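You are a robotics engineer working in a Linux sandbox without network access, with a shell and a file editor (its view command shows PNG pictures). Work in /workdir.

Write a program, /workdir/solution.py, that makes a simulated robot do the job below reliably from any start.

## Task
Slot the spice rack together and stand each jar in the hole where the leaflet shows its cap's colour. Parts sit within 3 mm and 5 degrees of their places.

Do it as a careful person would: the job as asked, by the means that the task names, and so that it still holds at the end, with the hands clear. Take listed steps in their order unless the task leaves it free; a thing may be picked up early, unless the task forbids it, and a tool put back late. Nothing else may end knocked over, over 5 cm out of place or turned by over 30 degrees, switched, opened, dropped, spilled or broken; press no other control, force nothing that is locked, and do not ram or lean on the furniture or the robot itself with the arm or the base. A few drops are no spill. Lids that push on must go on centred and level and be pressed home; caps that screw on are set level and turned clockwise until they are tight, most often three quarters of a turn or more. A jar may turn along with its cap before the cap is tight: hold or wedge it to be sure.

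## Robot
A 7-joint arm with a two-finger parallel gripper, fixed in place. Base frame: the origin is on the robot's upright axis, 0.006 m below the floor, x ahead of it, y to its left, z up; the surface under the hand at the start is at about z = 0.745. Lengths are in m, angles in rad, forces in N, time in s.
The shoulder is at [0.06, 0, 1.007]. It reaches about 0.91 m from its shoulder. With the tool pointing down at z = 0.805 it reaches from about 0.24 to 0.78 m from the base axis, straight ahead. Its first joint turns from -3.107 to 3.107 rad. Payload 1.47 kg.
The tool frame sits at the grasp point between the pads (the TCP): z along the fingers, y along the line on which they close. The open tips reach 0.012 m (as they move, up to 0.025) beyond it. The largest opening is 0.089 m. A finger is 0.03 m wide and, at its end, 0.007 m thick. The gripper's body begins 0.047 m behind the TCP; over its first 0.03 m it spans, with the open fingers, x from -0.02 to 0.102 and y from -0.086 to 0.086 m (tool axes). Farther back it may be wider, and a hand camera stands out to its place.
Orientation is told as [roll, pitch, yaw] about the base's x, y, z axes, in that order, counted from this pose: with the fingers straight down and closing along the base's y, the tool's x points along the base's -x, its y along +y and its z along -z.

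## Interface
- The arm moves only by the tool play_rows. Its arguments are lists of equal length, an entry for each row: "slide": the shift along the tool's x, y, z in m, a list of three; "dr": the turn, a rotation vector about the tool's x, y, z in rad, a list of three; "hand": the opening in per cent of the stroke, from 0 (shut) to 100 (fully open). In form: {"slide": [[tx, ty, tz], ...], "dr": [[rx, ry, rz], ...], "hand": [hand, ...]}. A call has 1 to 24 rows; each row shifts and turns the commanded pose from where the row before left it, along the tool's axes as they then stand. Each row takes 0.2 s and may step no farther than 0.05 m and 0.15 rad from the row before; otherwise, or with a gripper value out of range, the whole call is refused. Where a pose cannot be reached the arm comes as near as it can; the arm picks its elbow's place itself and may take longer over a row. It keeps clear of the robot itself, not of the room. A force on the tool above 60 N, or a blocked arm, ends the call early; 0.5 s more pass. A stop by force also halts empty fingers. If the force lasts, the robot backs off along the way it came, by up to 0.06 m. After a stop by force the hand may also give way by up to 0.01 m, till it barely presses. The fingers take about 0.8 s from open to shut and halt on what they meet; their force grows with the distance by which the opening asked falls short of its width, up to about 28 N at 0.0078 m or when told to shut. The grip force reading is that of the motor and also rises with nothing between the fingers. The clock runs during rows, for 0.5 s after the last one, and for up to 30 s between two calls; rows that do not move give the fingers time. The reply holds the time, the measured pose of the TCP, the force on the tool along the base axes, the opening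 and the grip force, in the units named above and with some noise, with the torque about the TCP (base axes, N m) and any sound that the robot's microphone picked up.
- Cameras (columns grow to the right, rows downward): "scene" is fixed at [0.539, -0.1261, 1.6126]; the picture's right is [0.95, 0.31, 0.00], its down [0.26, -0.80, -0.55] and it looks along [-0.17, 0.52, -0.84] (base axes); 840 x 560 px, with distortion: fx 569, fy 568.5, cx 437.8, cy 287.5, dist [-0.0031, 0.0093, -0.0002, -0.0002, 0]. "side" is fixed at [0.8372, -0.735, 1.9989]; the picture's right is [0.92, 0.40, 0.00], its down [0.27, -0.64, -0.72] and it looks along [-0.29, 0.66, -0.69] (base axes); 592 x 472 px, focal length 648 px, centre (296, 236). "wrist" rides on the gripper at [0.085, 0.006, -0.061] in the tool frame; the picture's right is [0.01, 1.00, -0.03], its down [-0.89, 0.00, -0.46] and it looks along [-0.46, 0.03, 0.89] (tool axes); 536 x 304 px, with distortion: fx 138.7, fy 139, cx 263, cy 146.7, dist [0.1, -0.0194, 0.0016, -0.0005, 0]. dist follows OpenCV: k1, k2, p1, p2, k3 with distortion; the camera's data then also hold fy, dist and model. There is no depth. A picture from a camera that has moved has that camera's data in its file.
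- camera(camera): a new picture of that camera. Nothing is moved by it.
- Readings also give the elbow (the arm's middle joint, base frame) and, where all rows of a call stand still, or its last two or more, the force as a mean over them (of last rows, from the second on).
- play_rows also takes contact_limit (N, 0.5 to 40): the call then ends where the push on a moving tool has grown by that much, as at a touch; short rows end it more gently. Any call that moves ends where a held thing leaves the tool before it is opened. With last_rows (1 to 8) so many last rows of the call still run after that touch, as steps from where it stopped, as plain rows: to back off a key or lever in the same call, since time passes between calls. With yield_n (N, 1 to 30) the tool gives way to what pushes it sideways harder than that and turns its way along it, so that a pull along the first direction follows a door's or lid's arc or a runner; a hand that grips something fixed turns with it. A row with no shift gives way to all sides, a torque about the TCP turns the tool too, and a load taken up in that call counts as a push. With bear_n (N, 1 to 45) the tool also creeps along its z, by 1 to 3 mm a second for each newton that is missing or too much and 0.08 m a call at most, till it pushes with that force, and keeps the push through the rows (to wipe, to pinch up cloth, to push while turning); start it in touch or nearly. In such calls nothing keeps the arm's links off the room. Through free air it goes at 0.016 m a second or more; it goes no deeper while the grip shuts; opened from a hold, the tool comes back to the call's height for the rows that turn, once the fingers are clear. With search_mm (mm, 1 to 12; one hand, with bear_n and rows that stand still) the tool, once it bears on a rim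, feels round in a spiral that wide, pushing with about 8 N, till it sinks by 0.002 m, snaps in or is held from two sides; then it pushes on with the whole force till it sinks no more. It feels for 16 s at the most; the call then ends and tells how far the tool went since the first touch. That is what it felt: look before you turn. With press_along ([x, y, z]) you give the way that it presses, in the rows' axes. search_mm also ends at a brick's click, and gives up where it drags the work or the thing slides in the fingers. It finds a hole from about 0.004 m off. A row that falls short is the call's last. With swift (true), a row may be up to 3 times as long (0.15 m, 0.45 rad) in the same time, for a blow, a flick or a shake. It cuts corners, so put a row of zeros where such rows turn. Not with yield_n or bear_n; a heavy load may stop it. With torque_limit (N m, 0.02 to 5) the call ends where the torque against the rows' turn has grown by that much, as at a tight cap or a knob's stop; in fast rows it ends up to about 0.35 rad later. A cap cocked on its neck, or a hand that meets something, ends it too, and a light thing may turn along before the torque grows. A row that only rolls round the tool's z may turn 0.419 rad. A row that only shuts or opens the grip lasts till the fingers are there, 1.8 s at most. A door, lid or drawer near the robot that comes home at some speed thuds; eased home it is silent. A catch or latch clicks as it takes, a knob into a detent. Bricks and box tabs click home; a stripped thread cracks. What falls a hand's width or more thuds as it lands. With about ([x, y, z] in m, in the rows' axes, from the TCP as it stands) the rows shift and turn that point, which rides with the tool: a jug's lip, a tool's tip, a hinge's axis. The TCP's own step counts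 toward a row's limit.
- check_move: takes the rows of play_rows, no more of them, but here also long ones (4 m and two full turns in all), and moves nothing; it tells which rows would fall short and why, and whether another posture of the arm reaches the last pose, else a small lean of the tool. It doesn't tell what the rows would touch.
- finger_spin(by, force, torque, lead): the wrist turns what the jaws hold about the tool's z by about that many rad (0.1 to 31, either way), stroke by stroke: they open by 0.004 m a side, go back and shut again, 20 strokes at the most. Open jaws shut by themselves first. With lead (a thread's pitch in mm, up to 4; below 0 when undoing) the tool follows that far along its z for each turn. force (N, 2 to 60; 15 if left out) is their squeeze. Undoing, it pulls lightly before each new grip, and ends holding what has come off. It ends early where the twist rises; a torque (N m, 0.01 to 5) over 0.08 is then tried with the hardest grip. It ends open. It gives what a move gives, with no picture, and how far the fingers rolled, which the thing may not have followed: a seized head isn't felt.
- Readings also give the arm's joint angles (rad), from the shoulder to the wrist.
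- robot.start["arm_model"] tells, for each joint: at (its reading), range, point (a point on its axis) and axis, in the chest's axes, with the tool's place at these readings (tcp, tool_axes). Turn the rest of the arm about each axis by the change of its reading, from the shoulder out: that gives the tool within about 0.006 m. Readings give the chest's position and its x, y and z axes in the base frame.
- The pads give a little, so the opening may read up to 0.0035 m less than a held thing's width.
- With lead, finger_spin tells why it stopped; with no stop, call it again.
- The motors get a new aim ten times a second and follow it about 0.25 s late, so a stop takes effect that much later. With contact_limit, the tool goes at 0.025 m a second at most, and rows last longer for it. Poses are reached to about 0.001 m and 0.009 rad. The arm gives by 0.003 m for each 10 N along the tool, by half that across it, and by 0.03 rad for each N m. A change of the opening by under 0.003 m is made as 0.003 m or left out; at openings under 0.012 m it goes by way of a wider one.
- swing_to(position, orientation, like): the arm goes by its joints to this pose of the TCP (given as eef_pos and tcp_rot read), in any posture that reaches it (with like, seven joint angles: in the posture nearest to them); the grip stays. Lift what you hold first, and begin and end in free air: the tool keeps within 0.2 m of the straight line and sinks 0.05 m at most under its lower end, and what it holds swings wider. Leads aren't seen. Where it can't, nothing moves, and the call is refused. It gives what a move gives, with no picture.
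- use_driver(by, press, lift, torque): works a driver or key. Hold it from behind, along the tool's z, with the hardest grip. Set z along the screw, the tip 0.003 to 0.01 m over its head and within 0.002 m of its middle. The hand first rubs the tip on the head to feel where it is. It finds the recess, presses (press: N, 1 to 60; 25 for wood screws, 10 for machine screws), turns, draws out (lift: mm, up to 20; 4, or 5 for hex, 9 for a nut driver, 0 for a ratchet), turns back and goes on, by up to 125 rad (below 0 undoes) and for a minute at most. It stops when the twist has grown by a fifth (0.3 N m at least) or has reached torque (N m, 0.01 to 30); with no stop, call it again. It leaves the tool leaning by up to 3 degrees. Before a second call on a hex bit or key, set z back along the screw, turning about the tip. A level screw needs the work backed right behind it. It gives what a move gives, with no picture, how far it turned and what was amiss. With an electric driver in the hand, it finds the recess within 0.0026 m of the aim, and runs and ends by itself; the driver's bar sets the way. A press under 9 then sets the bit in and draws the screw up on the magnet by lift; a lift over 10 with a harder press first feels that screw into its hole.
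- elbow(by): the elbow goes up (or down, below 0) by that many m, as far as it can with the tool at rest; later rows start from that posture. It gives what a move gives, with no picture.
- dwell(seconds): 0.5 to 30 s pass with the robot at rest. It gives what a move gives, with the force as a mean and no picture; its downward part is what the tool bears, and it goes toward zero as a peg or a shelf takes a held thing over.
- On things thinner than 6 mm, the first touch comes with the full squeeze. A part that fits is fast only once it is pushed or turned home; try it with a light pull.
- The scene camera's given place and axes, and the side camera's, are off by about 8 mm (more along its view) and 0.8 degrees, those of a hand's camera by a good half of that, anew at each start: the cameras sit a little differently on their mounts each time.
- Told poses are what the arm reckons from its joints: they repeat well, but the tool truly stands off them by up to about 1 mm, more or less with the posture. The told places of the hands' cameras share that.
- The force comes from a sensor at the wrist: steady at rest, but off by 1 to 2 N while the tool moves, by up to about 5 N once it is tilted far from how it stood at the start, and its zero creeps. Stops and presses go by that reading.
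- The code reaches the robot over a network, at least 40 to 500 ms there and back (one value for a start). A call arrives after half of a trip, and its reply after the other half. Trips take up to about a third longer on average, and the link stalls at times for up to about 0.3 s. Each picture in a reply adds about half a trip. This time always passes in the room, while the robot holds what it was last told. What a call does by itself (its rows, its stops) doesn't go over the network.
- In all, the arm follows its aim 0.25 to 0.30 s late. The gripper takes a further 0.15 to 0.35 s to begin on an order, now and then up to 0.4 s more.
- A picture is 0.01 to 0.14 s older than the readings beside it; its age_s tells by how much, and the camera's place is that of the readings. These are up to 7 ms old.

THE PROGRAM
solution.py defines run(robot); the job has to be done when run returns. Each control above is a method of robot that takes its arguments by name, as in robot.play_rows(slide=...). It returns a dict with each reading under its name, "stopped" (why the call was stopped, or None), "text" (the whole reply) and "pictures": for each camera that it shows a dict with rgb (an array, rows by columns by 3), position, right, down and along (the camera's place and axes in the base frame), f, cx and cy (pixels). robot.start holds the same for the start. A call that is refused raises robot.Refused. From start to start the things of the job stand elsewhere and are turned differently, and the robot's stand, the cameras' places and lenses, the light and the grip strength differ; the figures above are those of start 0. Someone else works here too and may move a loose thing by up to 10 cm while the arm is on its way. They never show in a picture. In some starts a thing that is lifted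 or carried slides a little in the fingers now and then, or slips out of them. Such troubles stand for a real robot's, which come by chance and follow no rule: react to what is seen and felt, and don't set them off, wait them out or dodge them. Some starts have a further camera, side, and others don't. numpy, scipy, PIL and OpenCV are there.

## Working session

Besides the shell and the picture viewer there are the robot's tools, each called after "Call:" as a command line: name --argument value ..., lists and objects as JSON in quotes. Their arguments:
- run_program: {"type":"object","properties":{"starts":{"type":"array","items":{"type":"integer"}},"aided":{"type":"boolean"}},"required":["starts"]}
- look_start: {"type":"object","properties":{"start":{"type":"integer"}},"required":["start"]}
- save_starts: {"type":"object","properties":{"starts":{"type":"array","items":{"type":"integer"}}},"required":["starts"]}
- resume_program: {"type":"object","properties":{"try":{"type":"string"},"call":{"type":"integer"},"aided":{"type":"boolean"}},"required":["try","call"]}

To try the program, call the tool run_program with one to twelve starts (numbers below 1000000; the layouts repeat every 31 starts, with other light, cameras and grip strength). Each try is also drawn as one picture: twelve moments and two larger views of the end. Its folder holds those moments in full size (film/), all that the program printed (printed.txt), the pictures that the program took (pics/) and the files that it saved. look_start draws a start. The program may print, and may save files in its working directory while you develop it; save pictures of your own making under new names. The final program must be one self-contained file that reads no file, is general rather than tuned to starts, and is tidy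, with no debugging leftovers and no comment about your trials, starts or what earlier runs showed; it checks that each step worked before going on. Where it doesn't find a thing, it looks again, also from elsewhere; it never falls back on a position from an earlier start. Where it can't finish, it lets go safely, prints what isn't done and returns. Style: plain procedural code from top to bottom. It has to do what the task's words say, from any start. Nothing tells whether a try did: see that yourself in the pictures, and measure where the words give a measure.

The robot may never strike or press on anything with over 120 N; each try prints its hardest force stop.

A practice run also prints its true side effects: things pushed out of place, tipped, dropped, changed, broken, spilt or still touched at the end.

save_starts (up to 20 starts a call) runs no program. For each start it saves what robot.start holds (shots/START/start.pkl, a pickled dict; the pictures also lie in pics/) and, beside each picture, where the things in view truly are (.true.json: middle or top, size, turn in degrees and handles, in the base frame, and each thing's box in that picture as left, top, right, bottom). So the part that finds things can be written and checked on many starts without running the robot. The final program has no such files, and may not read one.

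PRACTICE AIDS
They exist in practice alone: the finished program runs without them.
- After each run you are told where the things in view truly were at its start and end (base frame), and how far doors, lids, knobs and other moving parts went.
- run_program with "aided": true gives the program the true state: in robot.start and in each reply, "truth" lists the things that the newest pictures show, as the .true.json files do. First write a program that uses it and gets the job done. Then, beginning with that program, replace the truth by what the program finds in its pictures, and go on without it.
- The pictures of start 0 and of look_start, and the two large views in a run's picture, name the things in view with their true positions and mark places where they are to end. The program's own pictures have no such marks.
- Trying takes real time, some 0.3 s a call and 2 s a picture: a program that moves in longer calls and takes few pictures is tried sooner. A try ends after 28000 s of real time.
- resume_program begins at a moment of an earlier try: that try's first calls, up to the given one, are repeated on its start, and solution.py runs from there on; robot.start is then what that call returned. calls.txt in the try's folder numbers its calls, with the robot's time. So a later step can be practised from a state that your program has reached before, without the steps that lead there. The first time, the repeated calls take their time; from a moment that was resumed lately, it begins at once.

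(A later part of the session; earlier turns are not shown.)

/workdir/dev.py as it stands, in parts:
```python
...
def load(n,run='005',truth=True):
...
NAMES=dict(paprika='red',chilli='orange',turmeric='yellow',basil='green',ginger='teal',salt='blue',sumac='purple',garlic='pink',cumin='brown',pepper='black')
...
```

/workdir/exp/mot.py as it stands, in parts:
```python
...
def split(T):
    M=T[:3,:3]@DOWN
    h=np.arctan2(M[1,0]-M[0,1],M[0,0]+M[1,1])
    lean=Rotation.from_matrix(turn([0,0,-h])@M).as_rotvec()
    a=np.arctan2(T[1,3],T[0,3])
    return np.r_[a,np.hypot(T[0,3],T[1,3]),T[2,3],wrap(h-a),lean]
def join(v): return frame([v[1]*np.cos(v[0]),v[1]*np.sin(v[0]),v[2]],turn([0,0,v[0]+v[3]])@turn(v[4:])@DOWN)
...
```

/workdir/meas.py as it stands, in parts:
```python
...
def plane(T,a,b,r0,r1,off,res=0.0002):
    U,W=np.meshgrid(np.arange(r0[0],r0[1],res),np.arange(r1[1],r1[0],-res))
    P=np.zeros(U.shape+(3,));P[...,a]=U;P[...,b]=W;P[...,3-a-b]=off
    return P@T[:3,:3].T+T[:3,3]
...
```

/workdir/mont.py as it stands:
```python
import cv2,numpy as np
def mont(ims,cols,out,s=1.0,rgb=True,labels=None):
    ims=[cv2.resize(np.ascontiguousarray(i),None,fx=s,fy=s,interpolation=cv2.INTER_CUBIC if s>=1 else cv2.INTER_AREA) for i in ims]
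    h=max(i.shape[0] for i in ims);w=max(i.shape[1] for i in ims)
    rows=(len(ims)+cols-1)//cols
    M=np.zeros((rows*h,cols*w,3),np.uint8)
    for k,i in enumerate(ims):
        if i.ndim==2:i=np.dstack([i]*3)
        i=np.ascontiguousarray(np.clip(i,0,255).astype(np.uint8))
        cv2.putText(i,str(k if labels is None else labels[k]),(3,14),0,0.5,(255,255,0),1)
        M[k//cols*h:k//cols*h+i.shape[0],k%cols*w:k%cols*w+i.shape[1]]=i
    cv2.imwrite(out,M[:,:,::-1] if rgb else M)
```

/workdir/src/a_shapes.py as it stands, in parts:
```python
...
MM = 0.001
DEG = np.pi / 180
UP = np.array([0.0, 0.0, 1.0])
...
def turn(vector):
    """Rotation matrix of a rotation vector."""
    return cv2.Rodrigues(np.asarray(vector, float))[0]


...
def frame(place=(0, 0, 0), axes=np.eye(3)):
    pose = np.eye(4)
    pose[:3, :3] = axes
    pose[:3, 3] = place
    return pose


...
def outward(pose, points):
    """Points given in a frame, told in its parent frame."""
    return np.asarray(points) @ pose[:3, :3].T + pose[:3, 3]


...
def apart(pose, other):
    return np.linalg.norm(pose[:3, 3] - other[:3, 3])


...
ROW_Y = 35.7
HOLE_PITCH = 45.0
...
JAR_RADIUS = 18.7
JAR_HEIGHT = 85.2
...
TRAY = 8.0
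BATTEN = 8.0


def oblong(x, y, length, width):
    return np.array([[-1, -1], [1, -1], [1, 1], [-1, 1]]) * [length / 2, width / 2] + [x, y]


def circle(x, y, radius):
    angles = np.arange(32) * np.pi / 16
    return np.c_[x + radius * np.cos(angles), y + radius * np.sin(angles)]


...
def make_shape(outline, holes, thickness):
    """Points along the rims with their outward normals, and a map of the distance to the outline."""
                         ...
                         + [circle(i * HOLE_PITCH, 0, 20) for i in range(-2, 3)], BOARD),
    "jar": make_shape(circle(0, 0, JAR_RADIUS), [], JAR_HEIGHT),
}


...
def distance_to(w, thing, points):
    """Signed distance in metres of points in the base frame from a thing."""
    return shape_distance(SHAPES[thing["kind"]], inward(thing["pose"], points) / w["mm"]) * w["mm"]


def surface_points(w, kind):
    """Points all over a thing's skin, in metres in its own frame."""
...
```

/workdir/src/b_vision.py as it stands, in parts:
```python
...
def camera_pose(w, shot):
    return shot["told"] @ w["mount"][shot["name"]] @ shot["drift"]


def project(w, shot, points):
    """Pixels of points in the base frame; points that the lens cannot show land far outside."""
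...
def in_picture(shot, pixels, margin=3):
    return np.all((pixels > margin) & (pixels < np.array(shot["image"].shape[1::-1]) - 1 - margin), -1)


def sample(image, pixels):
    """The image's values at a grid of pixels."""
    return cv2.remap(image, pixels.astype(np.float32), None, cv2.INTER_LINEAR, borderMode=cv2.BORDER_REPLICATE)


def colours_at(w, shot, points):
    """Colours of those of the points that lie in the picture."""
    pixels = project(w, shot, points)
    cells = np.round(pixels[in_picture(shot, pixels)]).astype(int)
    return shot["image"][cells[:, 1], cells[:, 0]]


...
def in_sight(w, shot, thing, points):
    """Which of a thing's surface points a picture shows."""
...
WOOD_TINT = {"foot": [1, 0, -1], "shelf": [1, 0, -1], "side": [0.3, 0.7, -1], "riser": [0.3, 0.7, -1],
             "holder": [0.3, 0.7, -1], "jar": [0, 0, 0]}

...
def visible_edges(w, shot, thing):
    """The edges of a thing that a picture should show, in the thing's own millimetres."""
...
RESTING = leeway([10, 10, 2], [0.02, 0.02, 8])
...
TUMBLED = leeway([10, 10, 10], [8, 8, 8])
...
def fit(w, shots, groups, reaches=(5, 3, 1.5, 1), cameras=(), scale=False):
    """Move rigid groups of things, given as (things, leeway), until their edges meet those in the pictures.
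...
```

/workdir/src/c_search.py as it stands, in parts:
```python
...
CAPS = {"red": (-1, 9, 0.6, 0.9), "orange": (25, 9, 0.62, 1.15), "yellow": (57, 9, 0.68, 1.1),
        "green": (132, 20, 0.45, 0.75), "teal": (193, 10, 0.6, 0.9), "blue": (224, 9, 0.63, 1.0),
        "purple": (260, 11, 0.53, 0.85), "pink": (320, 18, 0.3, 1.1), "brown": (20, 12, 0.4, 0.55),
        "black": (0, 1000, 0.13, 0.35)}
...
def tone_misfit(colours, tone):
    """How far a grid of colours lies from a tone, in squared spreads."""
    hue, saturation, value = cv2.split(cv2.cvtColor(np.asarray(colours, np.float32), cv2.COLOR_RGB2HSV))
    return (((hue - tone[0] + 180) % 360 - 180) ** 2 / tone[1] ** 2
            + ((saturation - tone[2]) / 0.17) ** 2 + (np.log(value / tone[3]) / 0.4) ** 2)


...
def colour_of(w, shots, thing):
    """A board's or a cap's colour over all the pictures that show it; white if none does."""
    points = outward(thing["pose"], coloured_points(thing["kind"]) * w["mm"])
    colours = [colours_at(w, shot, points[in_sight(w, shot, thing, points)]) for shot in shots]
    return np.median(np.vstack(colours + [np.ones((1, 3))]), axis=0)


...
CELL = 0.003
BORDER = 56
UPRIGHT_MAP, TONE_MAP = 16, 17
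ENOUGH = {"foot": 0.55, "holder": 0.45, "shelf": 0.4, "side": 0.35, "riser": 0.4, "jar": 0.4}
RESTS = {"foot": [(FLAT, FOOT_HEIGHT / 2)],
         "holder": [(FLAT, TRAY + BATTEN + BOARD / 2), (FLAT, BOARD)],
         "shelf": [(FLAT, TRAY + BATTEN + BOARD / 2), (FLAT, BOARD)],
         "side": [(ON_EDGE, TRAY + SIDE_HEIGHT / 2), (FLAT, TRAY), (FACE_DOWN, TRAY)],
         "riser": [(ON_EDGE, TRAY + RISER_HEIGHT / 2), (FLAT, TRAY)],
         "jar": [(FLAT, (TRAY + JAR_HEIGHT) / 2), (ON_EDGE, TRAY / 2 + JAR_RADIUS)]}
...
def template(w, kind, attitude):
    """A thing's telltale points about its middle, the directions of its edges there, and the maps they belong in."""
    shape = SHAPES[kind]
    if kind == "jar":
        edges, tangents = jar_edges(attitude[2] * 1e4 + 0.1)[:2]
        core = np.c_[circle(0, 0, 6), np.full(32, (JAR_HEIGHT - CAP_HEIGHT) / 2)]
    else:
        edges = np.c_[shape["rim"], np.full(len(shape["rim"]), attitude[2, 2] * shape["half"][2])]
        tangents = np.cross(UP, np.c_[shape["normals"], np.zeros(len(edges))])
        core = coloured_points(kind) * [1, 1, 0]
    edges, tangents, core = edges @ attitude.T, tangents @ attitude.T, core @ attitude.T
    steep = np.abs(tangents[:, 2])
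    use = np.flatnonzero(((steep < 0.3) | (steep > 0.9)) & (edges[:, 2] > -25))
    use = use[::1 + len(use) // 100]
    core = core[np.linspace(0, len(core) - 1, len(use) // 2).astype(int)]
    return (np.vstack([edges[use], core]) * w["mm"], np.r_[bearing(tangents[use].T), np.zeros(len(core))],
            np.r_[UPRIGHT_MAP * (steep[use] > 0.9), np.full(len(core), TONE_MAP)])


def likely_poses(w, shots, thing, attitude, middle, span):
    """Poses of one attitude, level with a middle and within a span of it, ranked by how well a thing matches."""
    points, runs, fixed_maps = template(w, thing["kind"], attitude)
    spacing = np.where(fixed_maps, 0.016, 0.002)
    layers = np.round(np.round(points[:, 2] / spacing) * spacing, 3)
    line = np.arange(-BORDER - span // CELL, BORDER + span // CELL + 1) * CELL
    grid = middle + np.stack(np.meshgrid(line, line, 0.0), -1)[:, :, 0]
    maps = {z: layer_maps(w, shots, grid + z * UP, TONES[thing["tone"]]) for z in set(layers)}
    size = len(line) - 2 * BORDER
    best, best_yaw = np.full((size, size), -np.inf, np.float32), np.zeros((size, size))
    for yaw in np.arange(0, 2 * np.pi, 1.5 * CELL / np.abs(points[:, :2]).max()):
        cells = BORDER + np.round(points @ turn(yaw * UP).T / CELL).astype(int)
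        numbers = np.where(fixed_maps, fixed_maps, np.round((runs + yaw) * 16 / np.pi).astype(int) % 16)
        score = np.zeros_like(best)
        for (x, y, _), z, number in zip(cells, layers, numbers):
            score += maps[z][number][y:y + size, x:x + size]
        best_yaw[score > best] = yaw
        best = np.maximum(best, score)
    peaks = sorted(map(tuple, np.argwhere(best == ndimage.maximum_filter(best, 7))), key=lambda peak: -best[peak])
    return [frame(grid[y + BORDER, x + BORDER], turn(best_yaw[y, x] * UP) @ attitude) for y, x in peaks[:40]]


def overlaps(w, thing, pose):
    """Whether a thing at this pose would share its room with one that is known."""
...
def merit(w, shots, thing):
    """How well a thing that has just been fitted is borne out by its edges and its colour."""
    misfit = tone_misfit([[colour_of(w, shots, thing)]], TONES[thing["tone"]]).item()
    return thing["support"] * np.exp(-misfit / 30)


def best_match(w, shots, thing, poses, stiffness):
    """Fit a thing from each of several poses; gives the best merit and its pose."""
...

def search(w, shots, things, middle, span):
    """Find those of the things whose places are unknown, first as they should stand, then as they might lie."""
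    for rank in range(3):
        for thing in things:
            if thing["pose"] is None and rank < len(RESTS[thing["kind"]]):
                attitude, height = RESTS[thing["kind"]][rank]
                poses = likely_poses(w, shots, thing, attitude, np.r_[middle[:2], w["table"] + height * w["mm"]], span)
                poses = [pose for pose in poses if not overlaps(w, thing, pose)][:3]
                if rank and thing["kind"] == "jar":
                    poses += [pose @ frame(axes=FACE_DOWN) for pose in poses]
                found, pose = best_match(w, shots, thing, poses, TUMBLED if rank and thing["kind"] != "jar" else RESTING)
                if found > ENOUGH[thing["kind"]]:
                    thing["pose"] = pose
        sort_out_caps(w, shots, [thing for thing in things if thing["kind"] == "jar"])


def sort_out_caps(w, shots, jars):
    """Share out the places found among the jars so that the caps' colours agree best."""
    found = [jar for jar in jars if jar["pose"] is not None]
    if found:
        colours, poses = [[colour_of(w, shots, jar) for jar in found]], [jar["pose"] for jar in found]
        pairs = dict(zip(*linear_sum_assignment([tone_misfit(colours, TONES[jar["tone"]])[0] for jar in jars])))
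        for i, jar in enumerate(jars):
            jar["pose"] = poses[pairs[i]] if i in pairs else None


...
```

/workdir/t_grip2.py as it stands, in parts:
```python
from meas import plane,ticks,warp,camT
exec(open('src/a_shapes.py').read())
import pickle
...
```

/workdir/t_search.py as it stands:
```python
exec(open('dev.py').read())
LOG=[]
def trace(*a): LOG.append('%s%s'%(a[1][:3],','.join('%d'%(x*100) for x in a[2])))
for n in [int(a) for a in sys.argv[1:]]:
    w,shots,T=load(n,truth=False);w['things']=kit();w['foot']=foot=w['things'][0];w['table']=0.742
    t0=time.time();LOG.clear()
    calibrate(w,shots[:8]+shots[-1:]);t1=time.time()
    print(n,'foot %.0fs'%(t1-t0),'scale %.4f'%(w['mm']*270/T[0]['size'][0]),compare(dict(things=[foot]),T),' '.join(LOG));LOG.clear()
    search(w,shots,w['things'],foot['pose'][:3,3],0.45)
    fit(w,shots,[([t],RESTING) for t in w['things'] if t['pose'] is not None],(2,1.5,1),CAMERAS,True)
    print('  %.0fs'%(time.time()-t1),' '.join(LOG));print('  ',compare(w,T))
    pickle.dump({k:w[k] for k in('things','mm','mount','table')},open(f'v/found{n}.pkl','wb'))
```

```bash
cd /workdir && python3 - <<'E'
s=open('src/c_search.py').read()
s=s.replace('BORDER = 56\n','')
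s=s.replace('''    line = np.arange(-BORDER - span // CELL, BORDER + span // CELL + 1) * CELL''','''    border = int(np.linalg.norm(points[:, :2], axis=1).max() / CELL) + 1
    line = np.arange(-border - span // CELL, border + span // CELL + 1) * CELL''')
s=s.replace('BORDER','border').replace('1.5 * CELL / np.abs(points[:, :2]).max()','1.6 / border')
open('src/c_search.py','w').write(s)
E
export OMP_NUM_THREADS=1 OPENBLAS_NUM_THREADS=1; python3 t_search.py 2 6 7 1 3 > o1.txt 2>&1 & python3 t_search.py 10 13 15 9 11; wait; cat o1.txt
```

```text
10 foot 16s scale 1.0018  foo:0.8/0 foo40,42 foo50,37 foo51,43 foo51,50 foo51,49 foo87,60 foo87,48 foo87,48 foo56,36 foo47,38 foo86 foo41,43 foo40,48 foo43,40 foo47,81 foo48,47 foo81,50 foo81,42 foo56,45 foo35,41 foo40,40 foo80 foo17,46 foo49,36 foo66,36 foo46,66 foo86,31 foo86,32 foo60,27 foo56,28 foo52,28 foo49,56 foo86 foo35,45 foo22,35 foo31,33 foo42,38 foo57,39 foo77,39 foo77,28 foo50,28 foo50,11 foo40,39 foo76 foo35,36 foo28,24 foo33,39 foo34,42 foo63,31 foo80,20 foo80,23 foo50,49 foo22,18 foo36,15 foo79 foo26,27 foo32,49 foo96,51 foo47,60 foo96,45 foo96,47 foo96,50 foo56,40 foo36,26 foo39,50 foo96 foo37,36 foo46,33 foo43,60 foo84,48 foo49,48 foo85,46 foo85,45 foo57,47 foo34,50 foo43,34 foo85 foo38,23 foo38,43 foo36,49 foo47,51 foo88,37 foo88,60 foo88,60 foo88,40 foo43,32 foo37,44 foo88 foo45,27 foo46,28 foo53,14 foo34,37 foo51,54 foo73,50 foo52,46 foo56,39 foo44,37 foo42,42 foo73 agr9,86
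  23s hol88,73,66 hol73,51,54 ris94,38,38 sid76,81,38 sid76,21,23 she91 red72,55,28 ora66,65,0 yel84,0,0 gre76,62,35 tea81,55,1 blu80,3,40 pur34,1,35 pin77,45,19 bro74,27,30 bla73,14,22 pur41,14,26,6,9,12
    foo:0.9/0 hol:1.0/0 hol:1.1/0 ris:0.8/0 sid:1.9/0 sid:1.2/0 she:0.9/0 red:0.9/0 ora:0.5/0 yellow:? gre:0.1/0 tea:1.0/0 blu:0.5/0 pur:9.6/179 pin:0.5/0 bro:0.5/0 bla:0.7/0
13 foot 16s scale 1.0065  foo:0.8/0 foo52,38 foo52,22 foo34,33 foo26,47 foo50,47 foo87,50 foo87,50 foo87,53 foo87,49 foo31,25 foo86 foo35,36 foo36,36 foo37,42 foo43,45 foo43,36 foo35,35 foo54,48 foo91,57 foo56,54 foo44,43 foo90 foo38,24 foo32,30 foo30,32 foo45,43 foo48,52 foo93,37 foo93,37 foo93,40 foo64,30 foo49,31 foo93 foo39,21 foo27,27 foo22,32 foo32,34 foo22,32 foo41,36 foo50,33 foo80,43 foo45,36 foo44,28 foo79 foo25,21 foo33,22 foo18,34 foo27,28 foo43,37 foo37,49 foo70,50 foo83,49 foo52,46 foo41,42 foo83 foo44,33 foo39,33 foo26,33 foo57,48 foo56,33 foo63,43 foo91,39 foo91,38 foo48,39 foo51,43 foo91 foo36,23 foo32,35 foo38,32 foo34,50 foo48,30 foo49,44 foo54,45 foo91,45 foo64,43 foo33,32 foo91 foo41,22 foo42,48 foo39,47 foo46,55 foo46,55 foo88,47 foo87,47 foo87,43 foo87,43 foo34,43 foo87 foo34,31 foo38,43 foo50,35 foo50,39 foo62,32 foo92,53 foo92,56 foo57,50 foo56,55 foo44,38 foo91 agr9,91
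  24s hol80,66,60 hol66,50,51 ris86,57,23 sid77,84,36 sid77,24 she93 red75,39,23 ora79,56,14 yel78,2,0 gre75,56,6 tea82,0,56 blu80,1,39 pur73,22,1 pin75,45,3 bro69,24,25 bla76,45,14
    foo:0.9/0 hol:0.9/0 hol:1.1/0 ris:0.9/0 sid:1.2/1 sid:0.8/0 she:0.9/1 red:1.0/0 ora:0.8/0 yel:0.5/0 gre:1.2/0 tea:1.1/0 blu:0.9/0 purple:? pin:0.8/0 bro:1.4/0 bla:0.5/0
15 foot 22s scale 0.9979  foo:0.4/1 foo27,38 foo43,42 foo31,43 foo57,47 foo43,30 foo42,57 foo74,76 foo89,33 foo73,47 foo56,35 foo89 foo34,34 foo34,36 foo34,26 foo39,32 foo34,32 foo36,13 foo56,55 foo86,51 foo52,43 foo33,28 foo85 foo39,39 foo40,17 foo46,40 foo49,30 foo41,15 foo93,64 foo92,65 foo91,73 foo91,55 foo90,59 foo92 foo30,26 foo26,26 foo25,26 foo31,24 foo24,64 foo40,17 foo48,40 foo82,35 foo51,35 foo22,38 foo82 foo19,34 foo31,14 foo16,22 foo23,23 foo18,27 foo32,45 foo43,38 foo73,48 foo52,23 foo40,43 foo72 foo40,38 foo38,41 foo39,41 foo47,39 foo42,40 foo60,63 foo86,61 foo86,61 foo85,61 foo85,62 foo86 foo30,11 foo31,14 foo33,40 foo25,33 foo37,90 foo38,47 foo90,48 foo90,52 foo55,64 foo48,61 foo89 foo31,30 foo36,32 foo35,31 foo46,38 foo46,49 foo88,65 foo88,51 foo88,51 foo88,51 foo60,60 foo87 foo28,23 foo32,25 foo52,28 foo35,37 foo42,31 foo69,48 foo76,55 foo78,67 foo42,45 foo44,31 foo77 agr9,88
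  27s hol85,78,64 hol78,55,57 ris88,53,28 sid80,70,36 sid70,34,10 she86,35 red79,39,23 ora72,60,13 yel88,1,0 gre86,7,31 tea76,0,49 blu67,2,47 pur78,32,40 pin90,23,56 bro45,25,26 bla76,9,14
    foo:0.5/0 hol:0.3/0 hol:0.8/0 ris:0.7/0 sid:0.4/0 sid:0.2/0 she:0.1/0 red:0.1/0 ora:0.7/0 yellow:? gre:1.5/0 tea:0.7/0 blu:0.7/0 pur:1.2/0 pin:0.5/0 bro:1.3/0 bla:1.3/0
9 foot 18s scale 1.0002  foo:1.0/1 foo56,51 foo70,35 foo78,23 foo98,53 foo98,53 foo79,44 foo79,45 foo43,44 foo44,11 foo43,39 foo97 foo41,35 foo47,43 foo68,42 foo85,51 foo64,52 foo65,39 foo43,47 foo31,38 foo24,34 foo32,30 foo84 foo47,38 foo82,82 foo81,82 foo81,48 foo82,44 foo82,42 foo64,39 foo33,37 foo42,32 foo20,30 foo82 foo34,35 foo33,37 foo57,36 foo80,36 foo80,46 foo56,35 foo45,24 foo21,27 foo34,19 foo22,13 foo80 foo47,41 foo45,24 foo56,23 foo79,42 foo80,53 foo55,24 foo25,46 foo23,25 foo22,25 foo18,21 foo80 foo46,57 foo56,51 foo79,50 foo80,50 foo80,49 foo57,49 foo35,30 foo55,38 foo39,36 foo34,30 foo80 foo42,35 foo49,50 foo72,53 foo93,59 foo93,59 foo44,42 foo46,37 foo30,39 foo25,30 foo30,24 foo93 foo79,32 foo90,54 foo89,54 foo89,41 foo89,55 foo89,44 foo52,31 foo36,22 foo35,30 foo35,31 foo89 foo54,42 foo48,41 foo48,53 foo85,15 foo92,64 foo92,37 foo75,51 foo59,23 foo46,52 foo41,45 foo92 agr9,89
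  25s hol80,69,62 hol69,49,51 ris86,23,22 sid74,43,67 sid67,21 she84,8 red81,51,25 ora74,59,0 yel77,0,1 gre69,38,55 tea77,57,1 blu77,37,49 pur77,40,37 pin81,21,31 bro55,28,22 bla67,9,12
    foo:1.1/0 hol:1.4/0 hol:1.6/0 ris:1.3/0 sid:1.6/1 sid:1.4/1 she:0.5/0 red:2.1/0 ora:0.8/0 yellow:? gre:0.3/0 tea:0.7/0 blu:1.1/0 pur:1.0/0 pin:0.6/0 bro:1.1/0 bla:1.3/0
11 foot 22s scale 0.9946  foo:1.1/0 foo56,30 foo56,31 foo56,46 foo68,40 foo83,43 foo57,42 foo61,42 foo37,31 foo26,37 foo28,28 foo83 foo38,42 foo89,34 foo47,33 foo89,49 foo88,56 foo60,49 foo42,40 foo47,36 foo38,43 foo39,42 foo88 foo32,19 foo84,84 foo84,85 foo85,38 foo85,38 foo48,28 foo37,27 foo41,11 foo39,51 foo37,13 foo85 foo22,25 foo24,39 foo34,34 foo67,37 foo68,37 foo40,19 foo20,40 foo14,21 foo11,13 foo19,15 foo68 foo27,46 foo30,25 foo35,36 foo62,28 foo77,31 foo49,36 foo35,18 foo48,21 foo40,22 foo32,34 foo77 foo25,26 foo90,90 foo90,39 foo91,41 foo91,55 foo91,39 foo53,53 foo33,15 foo46,39 foo25,35 foo91 foo53,42 foo93,34 foo49,53 foo51,34 foo93,33 foo93,49 foo48,24 foo39,35 foo12,28 foo15,14 foo92 foo52,40 foo87,42 foo52,52 foo87,50 foo88,60 foo88,48 foo43,44 foo42,39 foo31,33 foo28,25 foo87 foo38,46 foo38,21 foo49,28 foo65,36 foo81,40 foo80,40 foo61,30 foo39,37 foo31,39 foo32,30 foo81 agr9,90
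  27s hol79,84,56 hol79,56,56 ris88,20,34 sid79,70,39 sid70,39,20 she90,54,10 red76,24,30 ora70,61,0 yel88,0,1 gre80,57,5 tea86,1,54 blu80,3,43 pur81,36,1 pin85,43,15 bro74,27,31 bla80,18,15
    foo:1.0/0 hol:1.0/0 hol:1.2/0 ris:0.9/0 sid:0.4/0 sid:0.4/0 she:0.8/0 red:0.5/0 ora:0.7/0 yel:0.7/0 gre:0.7/0 tea:0.5/0 blu:0.7/0 pur:0.8/0 pin:0.6/0 bro:0.3/0 black:?
2 foot 16s scale 1.0093  foo:1.8/0 foo42,50 foo68,52 foo68,51 foo61,51 foo98,55 foo98,43 foo81,46 foo41,47 foo52,44 foo45,21 foo97 foo40,48 foo40,49 foo47,49 foo70,47 foo88,45 foo88,55 foo68,46 foo50,49 foo41,44 foo47,32 foo88 foo44,33 foo50,92 foo91,92 foo92,50 foo92,52 foo93,53 foo93,47 foo47,43 foo39,36 foo42,32 foo93 foo33,39 foo33,38 foo46,35 foo56,42 foo86,36 foo86,42 foo55,33 foo46,44 foo39,40 foo44,34 foo86 foo52,49 foo52,52 foo59,54 foo92,57 foo93,59 foo93,59 foo65,48 foo55,49 foo62,43 foo53,54 foo93 foo34,45 foo68,52 foo60,59 foo75,44 foo89,49 foo89,44 foo59,46 foo43,33 foo49,46 foo37,44 foo88 foo43,20 foo78,68 foo50,45 foo95,49 foo95,49 foo95,49 foo45,49 foo44,27 foo41,30 foo42,31 foo94 foo27,42 foo97,34 foo50,50 foo97,48 foo97,48 foo97,48 foo97,40 foo54,23 foo39,34 foo35,30 foo96 foo40,33 foo40,39 foo54,52 foo55,39 foo61,30 foo93,52 foo92,54 foo60,47 foo59,48 foo46,54 foo92 agr9,94
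  22s hol73,51,54 hol57,42,39 ris79,41,28 sid77,69,41 sid69,18 she88,42 red82,30,0 ora70,68,0 yel86,0,0 gre76,38,60 tea75,59,18 blu79,47,1 pur82,23,36 pin81,19,47 bro70,28,28 bla68,7,17
    foo:1.7/0 hol:1.6/0 hol:1.9/0 ris:1.0/0 sid:1.9/1 sid:1.3/0 she:1.6/0 red:2.1/0 ora:0.5/0 yel:1.2/0 gre:0.3/0 tea:1.0/0 blu:0.8/0 pur:1.8/0 pin:0.3/0 bro:2.4/0 black:?
6 foot 15s scale 1.0124  foo:0.9/0 foo70,61 foo70,61 foo79,49 foo98,48 foo83,49 foo46,40 foo48,44 foo34,46 foo46,28 foo23,38 foo98 foo49,44 foo48,50 foo64,45 foo88,54 foo88,56 foo49,45 foo46,38 foo45,21 foo20,36 foo37,32 foo87 foo54,47 foo97,95 foo89,40 foo91,53 foo96,50 foo54,68 foo53,52 foo23,44 foo31,25 foo28,31 foo96 foo42,48 foo47,45 foo64,39 foo89,50 foo89,50 foo48,33 foo54,43 foo41,38 foo31,38 foo28,25 foo89 foo47,50 foo49,62 foo91,56 foo91,60 foo66,60 foo59,18 foo36,59 foo35,49 foo40,37 foo49,44 foo91 foo92,51 foo75,37 foo92,52 foo92,50 foo92,50 foo61,55 foo49,56 foo52,55 foo51,32 foo40,42 foo91 foo45,90 foo52,50 foo91,49 foo90,49 foo91,50 foo48,45 foo50,47 foo45,45 foo44,20 foo34,42 foo90 foo48,39 foo90,44 foo90,46 foo90,48 foo91,56 foo56,46 foo47,51 foo39,44 foo39,35 foo39,30 foo90 foo43,31 foo49,30 foo74,47 foo86,48 foo84,48 foo65,48 foo55,49 foo50,42 foo42,45 foo37,43 foo85 agr9,92
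  25s hol79,79,57 hol79,57,59 ris72,53,43 sid80,73,44 sid73,20,33 she90,15 red73,0,0 ora89,0,71 yel81,0,0 gre65,40,21 tea61,20,0 blu51,1,0 pur26,1,40 pin88,45,35 bro83,32,39 bla26,6,11 gre20,27,25,40,8,6
    foo:0.7/0 hol:1.1/0 hol:1.0/1 ris:0.9/0 sid:1.4/0 sid:1.3/0 she:1.0/0 red:2.5/0 ora:0.9/0 yel:0.9/0 gre:11.5/179 tea:1.2/0 blu:0.7/0 pur:1.1/0 pin:1.1/0 bro:0.7/0 black:?
7 foot 18s scale 1.0072  foo:1.7/0 foo26,28 foo52,50 foo53,44 foo82,51 foo82,55 foo82,43 foo63,28 foo37,14 foo37,26 foo32,25 foo82 foo44,32 foo39,47 foo39,46 foo83,47 foo83,52 foo60,46 foo43,14 foo42,36 foo36,35 foo37,32 foo83 foo37,32 foo44,82 foo81,81 foo81,35 foo81,36 foo81,34 foo61,33 foo56,49 foo56,49 foo48,17 foo81 foo49,45 foo48,39 foo49,38 foo59,42 foo80,38 foo62,36 foo49,34 foo44,30 foo39,38 foo30,34 foo79 foo51,39 foo44,45 foo62,38 foo66,46 foo80,49 foo61,47 foo53,28 foo47,51 foo53,28 foo24,33 foo80 foo28,41 foo87,39 foo87,38 foo87,43 foo87,44 foo80,39 foo55,43 foo30,25 foo42,37 foo43,31 foo87 foo49,37 foo42,28 foo49,52 foo90,56 foo90,52 foo65,49 foo45,43 foo43,41 foo43,38 foo26,36 foo89 foo41,33 foo47,42 foo47,48 foo80,46 foo80,54 foo80,48 foo80,28 foo59,36 foo34,36 foo39,31 foo80 foo31,33 foo32,41 foo51,41 foo86,56 foo85,45 foo61,34 foo45,49 foo43,44 foo36,35 foo34,33 foo85 agr9,85
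  26s hol75,66,56 hol66,49,48 ris83,40 sid53,68,24 sid53,18,15 she80,47,7 red71,40,56 ora81,52,0 yel73,0,0 gre85,57,40 tea79,62,16 blu85,43,1 pur76,22,1 pin73,40,19 bro71,31,23 bla70,6,6
    foo:0.8/0 hol:1.4/0 hol:1.5/1 ris:1.5/1 sid:1.9/0 sid:1.6/0 she:0.7/0 red:1.6/0 ora:0.7/0 yellow:? gre:1.3/0 tea:0.9/0 blu:0.7/0 pur:1.3/0 pin:0.8/0 bro:1.1/0 bla:1.7/0
1 foot 18s scale 0.9883  foo:0.7/0 foo59,43 foo95,44 foo95,47 foo53,25 foo46,33 foo54,34 foo30,30 foo15,36 foo15,22 foo22,10 foo95 foo33,34 foo85,41 foo85,50 foo56,45 foo50,28 foo37,32 foo36,28 foo25,26 foo24,45 foo20,28 foo85 foo94,94 foo94,32 foo94,41 foo68,39 foo54,53 foo54,23 foo33,34 foo32,10 foo23,15 foo25,10 foo94 foo42,43 foo52,43 foo83,43 foo57,37 foo43,30 foo42,31 foo38,30 foo18,24 foo21,30 foo20,17 foo83 foo69,51 foo88,50 foo88,49 foo51,40 foo49,42 foo47,40 foo37,32 foo27,36 foo30,33 foo26,18 foo87 foo74,41 foo90,47 foo90,52 foo63,21 foo60,21 foo41,42 foo41,35 foo36,34 foo33,31 foo17,26 foo90 foo49,47 foo87,50 foo87,50 foo60,45 foo44,44 foo45,34 foo43,44 foo32,37 foo42,37 foo13,12 foo87 foo84,15 foo84,54 foo84,55 foo84,45 foo44,47 foo39,38 foo34,39 foo28,19 foo26,23 foo23,21 foo84 foo40,24 foo68,55 foo87,32 foo87,42 foo47,31 foo56,35 foo54,48 foo38,38 foo28,26 foo37,28 foo87 agr9,91
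  25s hol78,87,59 hol78,59,56 ris82,26,37 sid78,73,37 sid73,14,11 she85,25,17 red81,45,14 ora84,44,16 yel79,2,0 gre73,64,8 tea85,0,56 blu74,1,52 pur76,28,1 pin89,43,13 bro73,24,24 bla66,22,11
    foo:0.6/0 hol:1.0/0 hol:0.7/0 ris:0.7/0 sid:0.9/0 sid:1.0/0 she:1.2/0 red:1.3/0 ora:0.9/0 yel:0.8/0 gre:0.6/0 tea:1.3/0 blu:1.2/0 pur:0.7/0 pin:1.3/0 bro:0.6/0 black:?
3 foot 18s scale 0.9927  foo:1.0/0 foo48,37 foo48,37 foo59,44 foo59,52 foo52,49 foo87,60 foo87,60 foo87,48 foo87,35 foo33,34 foo87 foo39,42 foo42,48 foo44,41 foo37,46 foo35,45 foo87,45 foo87,56 foo63,42 foo39,39 foo42,40 foo87 foo32,35 foo24,35 foo36,47 foo50,81 foo64,16 foo83,54 foo82,53 foo83,48 foo65,15 foo52,16 foo82 foo42,46 foo45,42 foo30,43 foo53,24 foo53,42 foo53,36 foo82,43 foo55,35 foo34,26 foo33,34 foo81 foo31,32 foo30,36 foo16,20 foo42,12 foo61,44 foo61,34 foo63,45 foo43,35 foo43,34 foo27,22 foo62 foo25,41 foo31,40 foo90,37 foo67,42 foo91,32 foo91,50 foo91,43 foo65,42 foo57,25 foo40,42 foo91 foo35,43 foo30,44 foo36,43 foo27,28 foo42,43 foo90,44 foo90,52 foo64,39 foo40,37 foo32,40 foo90 foo39,32 foo36,41 foo36,8 foo47,43 foo85,49 foo85,52 foo85,56 foo86,49 foo39,41 foo38,14 foo85 foo36,30 foo36,38 foo43,37 foo53,31 foo52,33 foo89,42 foo89,53 foo54,36 foo56,39 foo45,44 foo89 agr9,87
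  26s hol81,81,60 hol81,63,60 ris90,51,28 sid72,78,35 sid72,28 she93,7 red78,22,24 ora73,59,5 yel81,0,0 gre81,41,20 tea85,64,17 blu84,46,4 pur82,43,2 pin84,54,18 bro77,24,12 bla73,8,9
    foo:0.9/0 hol:0.4/0 hol:0.3/0 ris:0.8/0 sid:0.8/0 sid:0.7/0 she:0.6/0 red:1.4/0 ora:0.5/0 yel:0.3/0 gre:0.9/0 tea:0.6/0 blu:0.7/0 pur:0.4/0 pin:0.4/0 bro:0.4/0 black:?
```

```bash
cd /workdir && cat > t_x.py <<'E'
exec(open('dev.py').read())
cal=pickle.load(open('cal1.0.pkl','rb'))
for n in cal:
    w,shots,T=load(n);f=pickle.load(open(f'v/found{n}.pkl','rb'))
    print(n,T[0]['size'],'%.4f %.4f'%(cal[n]['mm']/w['mm'],f['mm']/w['mm']),cal[n]['mount']['wrist'][:3,3]*1000,f['mount']['wrist'][:3,3]*1000)
E
python3 t_x.py
```

```text
1 [0.257, 0.133, 0.017] 0.9988 0.9996 [ 3.345  3.734 -5.076] [ 3.318  3.442 -4.587]
2 [0.272, 0.141, 0.018] 0.9977 0.9982 [ 5.686 -1.7    8.106] [ 5.662 -1.518  7.744]
3 [0.288, 0.149, 0.019] 0.9989 0.9993 [-1.214  0.584  1.137] [-1.293  0.435  1.535]
6 [0.252, 0.131, 0.017] 0.9993 0.9997 [-1.706 -0.607  6.28 ] [-1.757 -0.343  5.739]
7 [0.259, 0.135, 0.017] 0.9999 1.0007 [ 3.761 -2.229  4.104] [ 3.758 -2.271  4.133]
9 [0.264, 0.137, 0.018] 0.9966 0.9974 [-3.794 -4.131 -6.236] [-3.888 -4.171 -6.322]
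10 [0.272, 0.141, 0.018] 0.9996 1.0000 [-0.293  2.275 -1.028] [-0.359  2.391 -1.21 ]
11 [0.27, 0.14, 0.018] 0.9968 0.9974 [ 1.603 -3.309  0.562] [ 1.621 -3.165  0.41 ]
13 [0.272, 0.141, 0.018] 0.9973 0.9977 [-3.252  2.123 13.42 ] [-3.271  2.318 13.172]
15 [0.291, 0.151, 0.019] 0.9978 0.9981 [ 2.559 -0.57   3.346] [ 2.571 -0.626  3.476]
```

```bash
cd /workdir && cat > t_x.py <<'E'
exec(open('dev.py').read())
ims=[]
for n in (6,10):
    w,shots,T=load(n);tr=[t for t in w['things'] if t['kind']=='jar' and t['pose'][2,2]<.5][0]
    w.update(pickle.load(open(f'v/found{n}.pkl','rb')))
    j=[t for t in w['things'] if t['tone']==NAMES[tr['name'].split()[0]]][0]
    print([t for t in T if t['name']==tr['name']])
    for p in (tr['pose'],tr['pose']@frame(axes=FACE_DOWN)):
        j['pose']=p;fit(w,shots,[([j],RESTING)],(3,2,1));print(j['support'],merit(w,shots,j),colour_of(w,shots,j),(j['pose']-p)[:3,3]*1000)
    j['pose']=tr['pose']
    L=[]
    for sh in shots:
        u=project(w,sh,j['pose'][None,:3,3])[0];d=apart(camera_pose(w,sh),j['pose'])
        if in_picture(sh,u,25) and len(visible_edges(w,sh,j)[0])>25:
            r=int(max(np.abs(project(w,sh,outward(j['pose'],surface_points(w,'jar')))-u).max()*1.2,10));L.append((-r,len(L),sh,u))
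    for r,_,sh,u in sorted(L)[:5]:
        r=-r;im=cv2.resize(cv2.getRectSubPix(np.clip(sh['image']*170,0,255).astype(np.uint8),(2*r,2*r),tuple(map(float,u))),(320,320),interpolation=cv2.INTER_CUBIC)
        for q in project(w,sh,outward(j['pose'],visible_edges(w,sh,j)[0]*w['mm'])):cv2.circle(im,tuple(((q-u)*160/r+160).astype(int)),1,(255,0,0),-1)
        ims.append(im)
mont(ims,5,'v/a.png')
E
python3 t_x.py
```

```text
[{'name': 'basil jar', 'centre': [0.328, 0.222, 0.761], 'size': [0.035, 0.035, 0.079], 'yaw': -44.0, 'tilt': 90, 'foot_top_z': [0.74, 0.781]}]
0.8754391035225544 0.8464069932729575 [0.299 0.507 0.337] [ 0.419 -0.447  0.462]
0.8294016558211297 0.555685064793464 [0.347 0.373 0.29 ] [ 0.463 -0.684  0.053]
[{'name': 'sumac jar', 'centre': [0.713, 0.297, 0.768], 'size': [0.038, 0.038, 0.086], 'yaw': -58.0, 'tilt': 90, 'foot_top_z': [0.745, 0.791]}]
0.7640957872930396 0.08813565647332967 [0.616 0.52  0.545] [-0.052  0.036 -1.076]
0.8081780762840358 0.7860702673052268 [0.408 0.321 0.61 ] [-0.051  0.373 -0.815]
```

View /workdir/v/a.png

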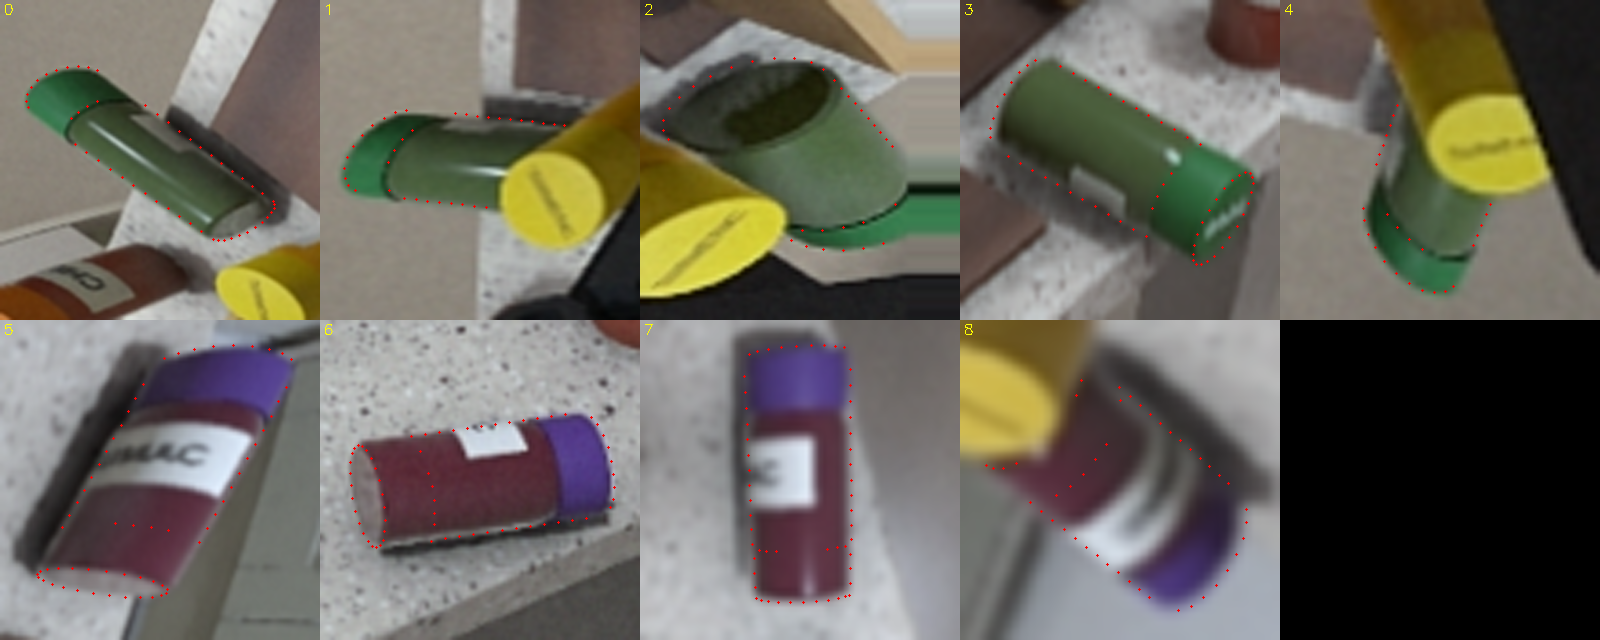

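```bash
cd /workdir && python3 - <<'E'
s=open('src/a_shapes.py').read()
s=s.replace('''    "jar": make_shape(circle(0, 0, JAR_RADIUS), [], JAR_HEIGHT),
''','''    "jar": make_shape(circle(0, 0, JAR_RADIUS), [], JAR_HEIGHT),
    "plan": make_shape(oblong(0, 0, 270, 140) * PLAN_SCALE, [circle(*dot, 18 * PLAN_SCALE) for dot in DOTS], 0.1),
''')
s=s.replace('''BATTEN = 8.0
''','''BATTEN = 8.0
HOLES = [(i * HOLE_PITCH, y) for y in (ROW_Y, -ROW_Y) for i in range(-2, 3)]

# The leaflet leans back on a stand. Its plan shows the rack from above, with a dot for each cap.
LEANING = turn([60 * DEG, 0, 0])
PLAN_HEIGHT = 45.0
PLAN_SCALE = 0.48
DOTS = np.array(HOLES) * PLAN_SCALE
''')
open('src/a_shapes.py','w').write(s)
s=open('src/b_vision.py').read()
s=s.replace('''"jar": [0, 0, 0]}''','''"jar": [0, 0, 0], "plan": [0, 0, 0]}''')
open('src/b_vision.py','w').write(s)
s=open('src/c_search.py').read()
s=s.replace('steep > 0.9','steep > 0.85').replace('steep[use] > 0.9','steep[use] > 0.85')
a=s.index('def search(');b=s.index('def sort_out_caps')
s=s[:a]+'''def search(w, shots, things, middle, span):
    """Find those of the things whose places are unknown: plain cases first, and standing before lying."""
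    for demand in (1.35, 1.0):
        for rank in range(3):
            for thing in things:
                if thing["pose"] is not None or rank >= len(RESTS[thing["kind"]]):
                    continue
                attitude, height = RESTS[thing["kind"]][rank]
                poses = likely_poses(w, shots, thing, attitude, np.r_[middle[:2], w["table"] + height * w["mm"]], span)
                poses = [pose for pose in poses if not overlaps(w, thing, pose)][:3]
                if rank and thing["kind"] == "jar":
                    poses = [pose @ frame(z * UP, way) for pose in poses[:2]
                             for way in (FLAT, FACE_DOWN) for z in (-0.01, 0, 0.01)]
                fallen = rank and thing["kind"] != "jar"
                found, pose = best_match(w, shots, thing, poses, TUMBLED if fallen else RESTING)
                if found > demand * ENOUGH[thing["kind"]]:
                    thing["pose"] = pose
            sort_out_caps(w, shots, [thing for thing in things if thing["kind"] == "jar"])


'''+s[b:]
s+='''

def read_leaflet(w, shots):
    """Find the leaflet's plan; gives the cap's colour for each hole, or None if it cannot be read for sure."""
    plan = dict(kind="plan", name="plan", tone="light wood", pose=None)
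    paper = dict(w, mm=MM, things=w["things"] + [plan])
    middle = np.r_[w["foot"]["pose"][:2, 3], w["table"] + PLAN_HEIGHT * MM]
    poses = [pose for pose in likely_poses(paper, shots, plan, LEANING, middle, 0.45)
             if all(distance_to(w, thing, pose[:3, 3]) > 0.03 for thing in w["things"]
                    if thing["pose"] is not None and thing["kind"] != "jar")]
    found, plan["pose"] = best_match(paper, shots, plan, poses[:5], RESTING)
    if found < 0.3:
        return None
    fit(paper, shots, [([plan], TUMBLED)], (3, 2, 1.5, 1), scale=True)
    trace("plan", "plan", [plan["support"], paper["mm"] * 1000, (plan["pose"][2, 3] - w["table"]) * 10, np.arccos(plan["pose"][2, 2]) / DEG / 100])
    w["leaflet"] = plan["pose"]
    colours = []
    for spots in [circle(*dot, 4) for dot in DOTS] + [oblong(0, 0, 138, 60)]:
        points = outward(plan["pose"], np.c_[spots, np.ones(len(spots))] * paper["mm"])
        seen = np.vstack([colours_at(w, shot, points[in_sight(paper, shot, plan, points)]) for shot in shots])
        if len(seen) < 2 * len(spots):
            return None
        colours.append(np.median(seen, axis=0))
    dots = np.array(colours[:-1]) / colours[-1]
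    misfits = np.array([tone_misfit([dots], tone)[0] for tone in CAPS.values()]).T
    holes, caps = linear_sum_assignment(misfits)
    w["dbg"] = dots, misfits[holes, caps]
    return [list(CAPS)[cap] for cap in caps]
'''
open('src/c_search.py','w').write(s)
E
cat > t_leaf.py <<'E'
exec(open('dev.py').read())
from meas import plane
LOG=[]
def trace(*a): LOG.append('%s%s'%(a[1][:3],','.join('%d'%(x*100) for x in a[2])))
ims=[];D={}
for n in [1,2,3,6,7,9,10,11,13,15]:
    w,shots,T=load(n);w.update(pickle.load(open(f'v/found{n}.pkl','rb')));w['foot']=w['things'][0];LOG.clear();t0=time.time()
    r=read_leaflet(w,shots);print(n,'%.0fs'%(time.time()-t0),' '.join(LOG))
    if r is None:continue
    print('   ',' '.join(c[:3] for c in r),np.round(w['dbg'][1],1))
    for c,d in zip(r,w['dbg'][0]):D.setdefault(c,[]).append(d)
    ims.append(np.clip(sample(shots[-1]['image'],project(w,shots[-1],plane(w['leaflet'],0,1,(-.09,.09),(-.05,.05),0,1/2000)))*170,0,255).astype(np.uint8))
for c in D:
    h=cv2.cvtColor(np.float32([D[c]]),cv2.COLOR_RGB2HSV)[0];h[:,0]=(h[:,0]+20)%360-20;print(c,h.min(0),h.max(0))
mont(ims,5,'v/a.png')
E
python3 t_leaf.py
```

```text
1 5s pla89,70,67,25 pla92,102,44,60
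    gre ora bro pin tea red yel blu pur bla [1.3 1.3 0.4 2.3 2.6 0.9 1.8 2.  2.2 1.5]
2 4s pla88,65,65 pla92,102,45,60
    gre ora bro pur tea red pin blu yel bla [1.7 1.2 0.6 1.5 2.3 1.1 2.3 2.5 1.8 1.4]
3 4s pla88,70,70 pla94,101,45,60
    gre ora bro pur tea red pin blu yel bla [1.2 0.9 0.5 2.  2.6 0.9 2.6 2.3 1.6 1.6]
6 5s pla83,65,32,47,31 pla90,102,45,60
    gre ora bro pur tea red pin blu yel bla [1.5 1.6 0.6 1.9 2.4 1.4 2.9 1.9 1.5 1.5]
7 4s pla88,65,30 pla92,101,46,60
    pur ora bro pin tea red blu bla gre yel [1.3 1.3 0.4 1.8 4.4 0.7 1.8 1.4 2.3 2. ]
9 4s pla87,64 pla92,101,45,60
    blu ora bro bla tea red pur gre pin yel [1.9 0.9 0.2 1.3 4.5 0.9 2.4 2.2 1.4 2.2]
10 4s pla84,66 pla92,102,45,60
    pur ora bro pin tea red blu bla gre yel [1.8 1.1 0.5 1.6 3.9 1.2 2.5 1.3 2.7 2.4]
11 5s pla80,63,63,48 pla89,102,45,60
    gre ora bro blu tea red yel pur pin bla [1.3 1.1 0.5 1.6 2.5 1.  1.4 2.6 3.3 2.3]
13 4s pla80,64 pla87,102,45,60
    bla ora bro yel tea red pin blu gre pur [1.3 1.1 0.5 1.  2.3 1.1 2.4 1.8 1.4 1.6]
15 4s pla86 pla92,102,45,60
    pur ora bro pin tea red blu bla gre yel [1.8 1.  0.6 2.2 1.4 1.7 2.4 1.  1.6 1. ]
green [115.127   0.384   0.407] [133.178   0.501   0.491]
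orange [18.252  0.657  0.834] [25.474  0.783  0.903]
brown [17.793  0.366  0.406] [25.219  0.454  0.46 ]
pink [-20.      0.339   0.742] [339.331   0.396   0.893]
teal [177.517   0.533   0.478] [190.675   0.611   0.563]
red [-3.54   0.617  0.588] [5.329 0.706 0.667]
yellow [44.33   0.647  0.801] [50.651  0.76   0.926]
blue [219.471   0.554   0.54 ] [227.341   0.631   0.607]
purple [263.226   0.44    0.476] [267.46    0.514   0.552]
black [-6.047  0.014  0.199] [319.481   0.086   0.24 ]
```

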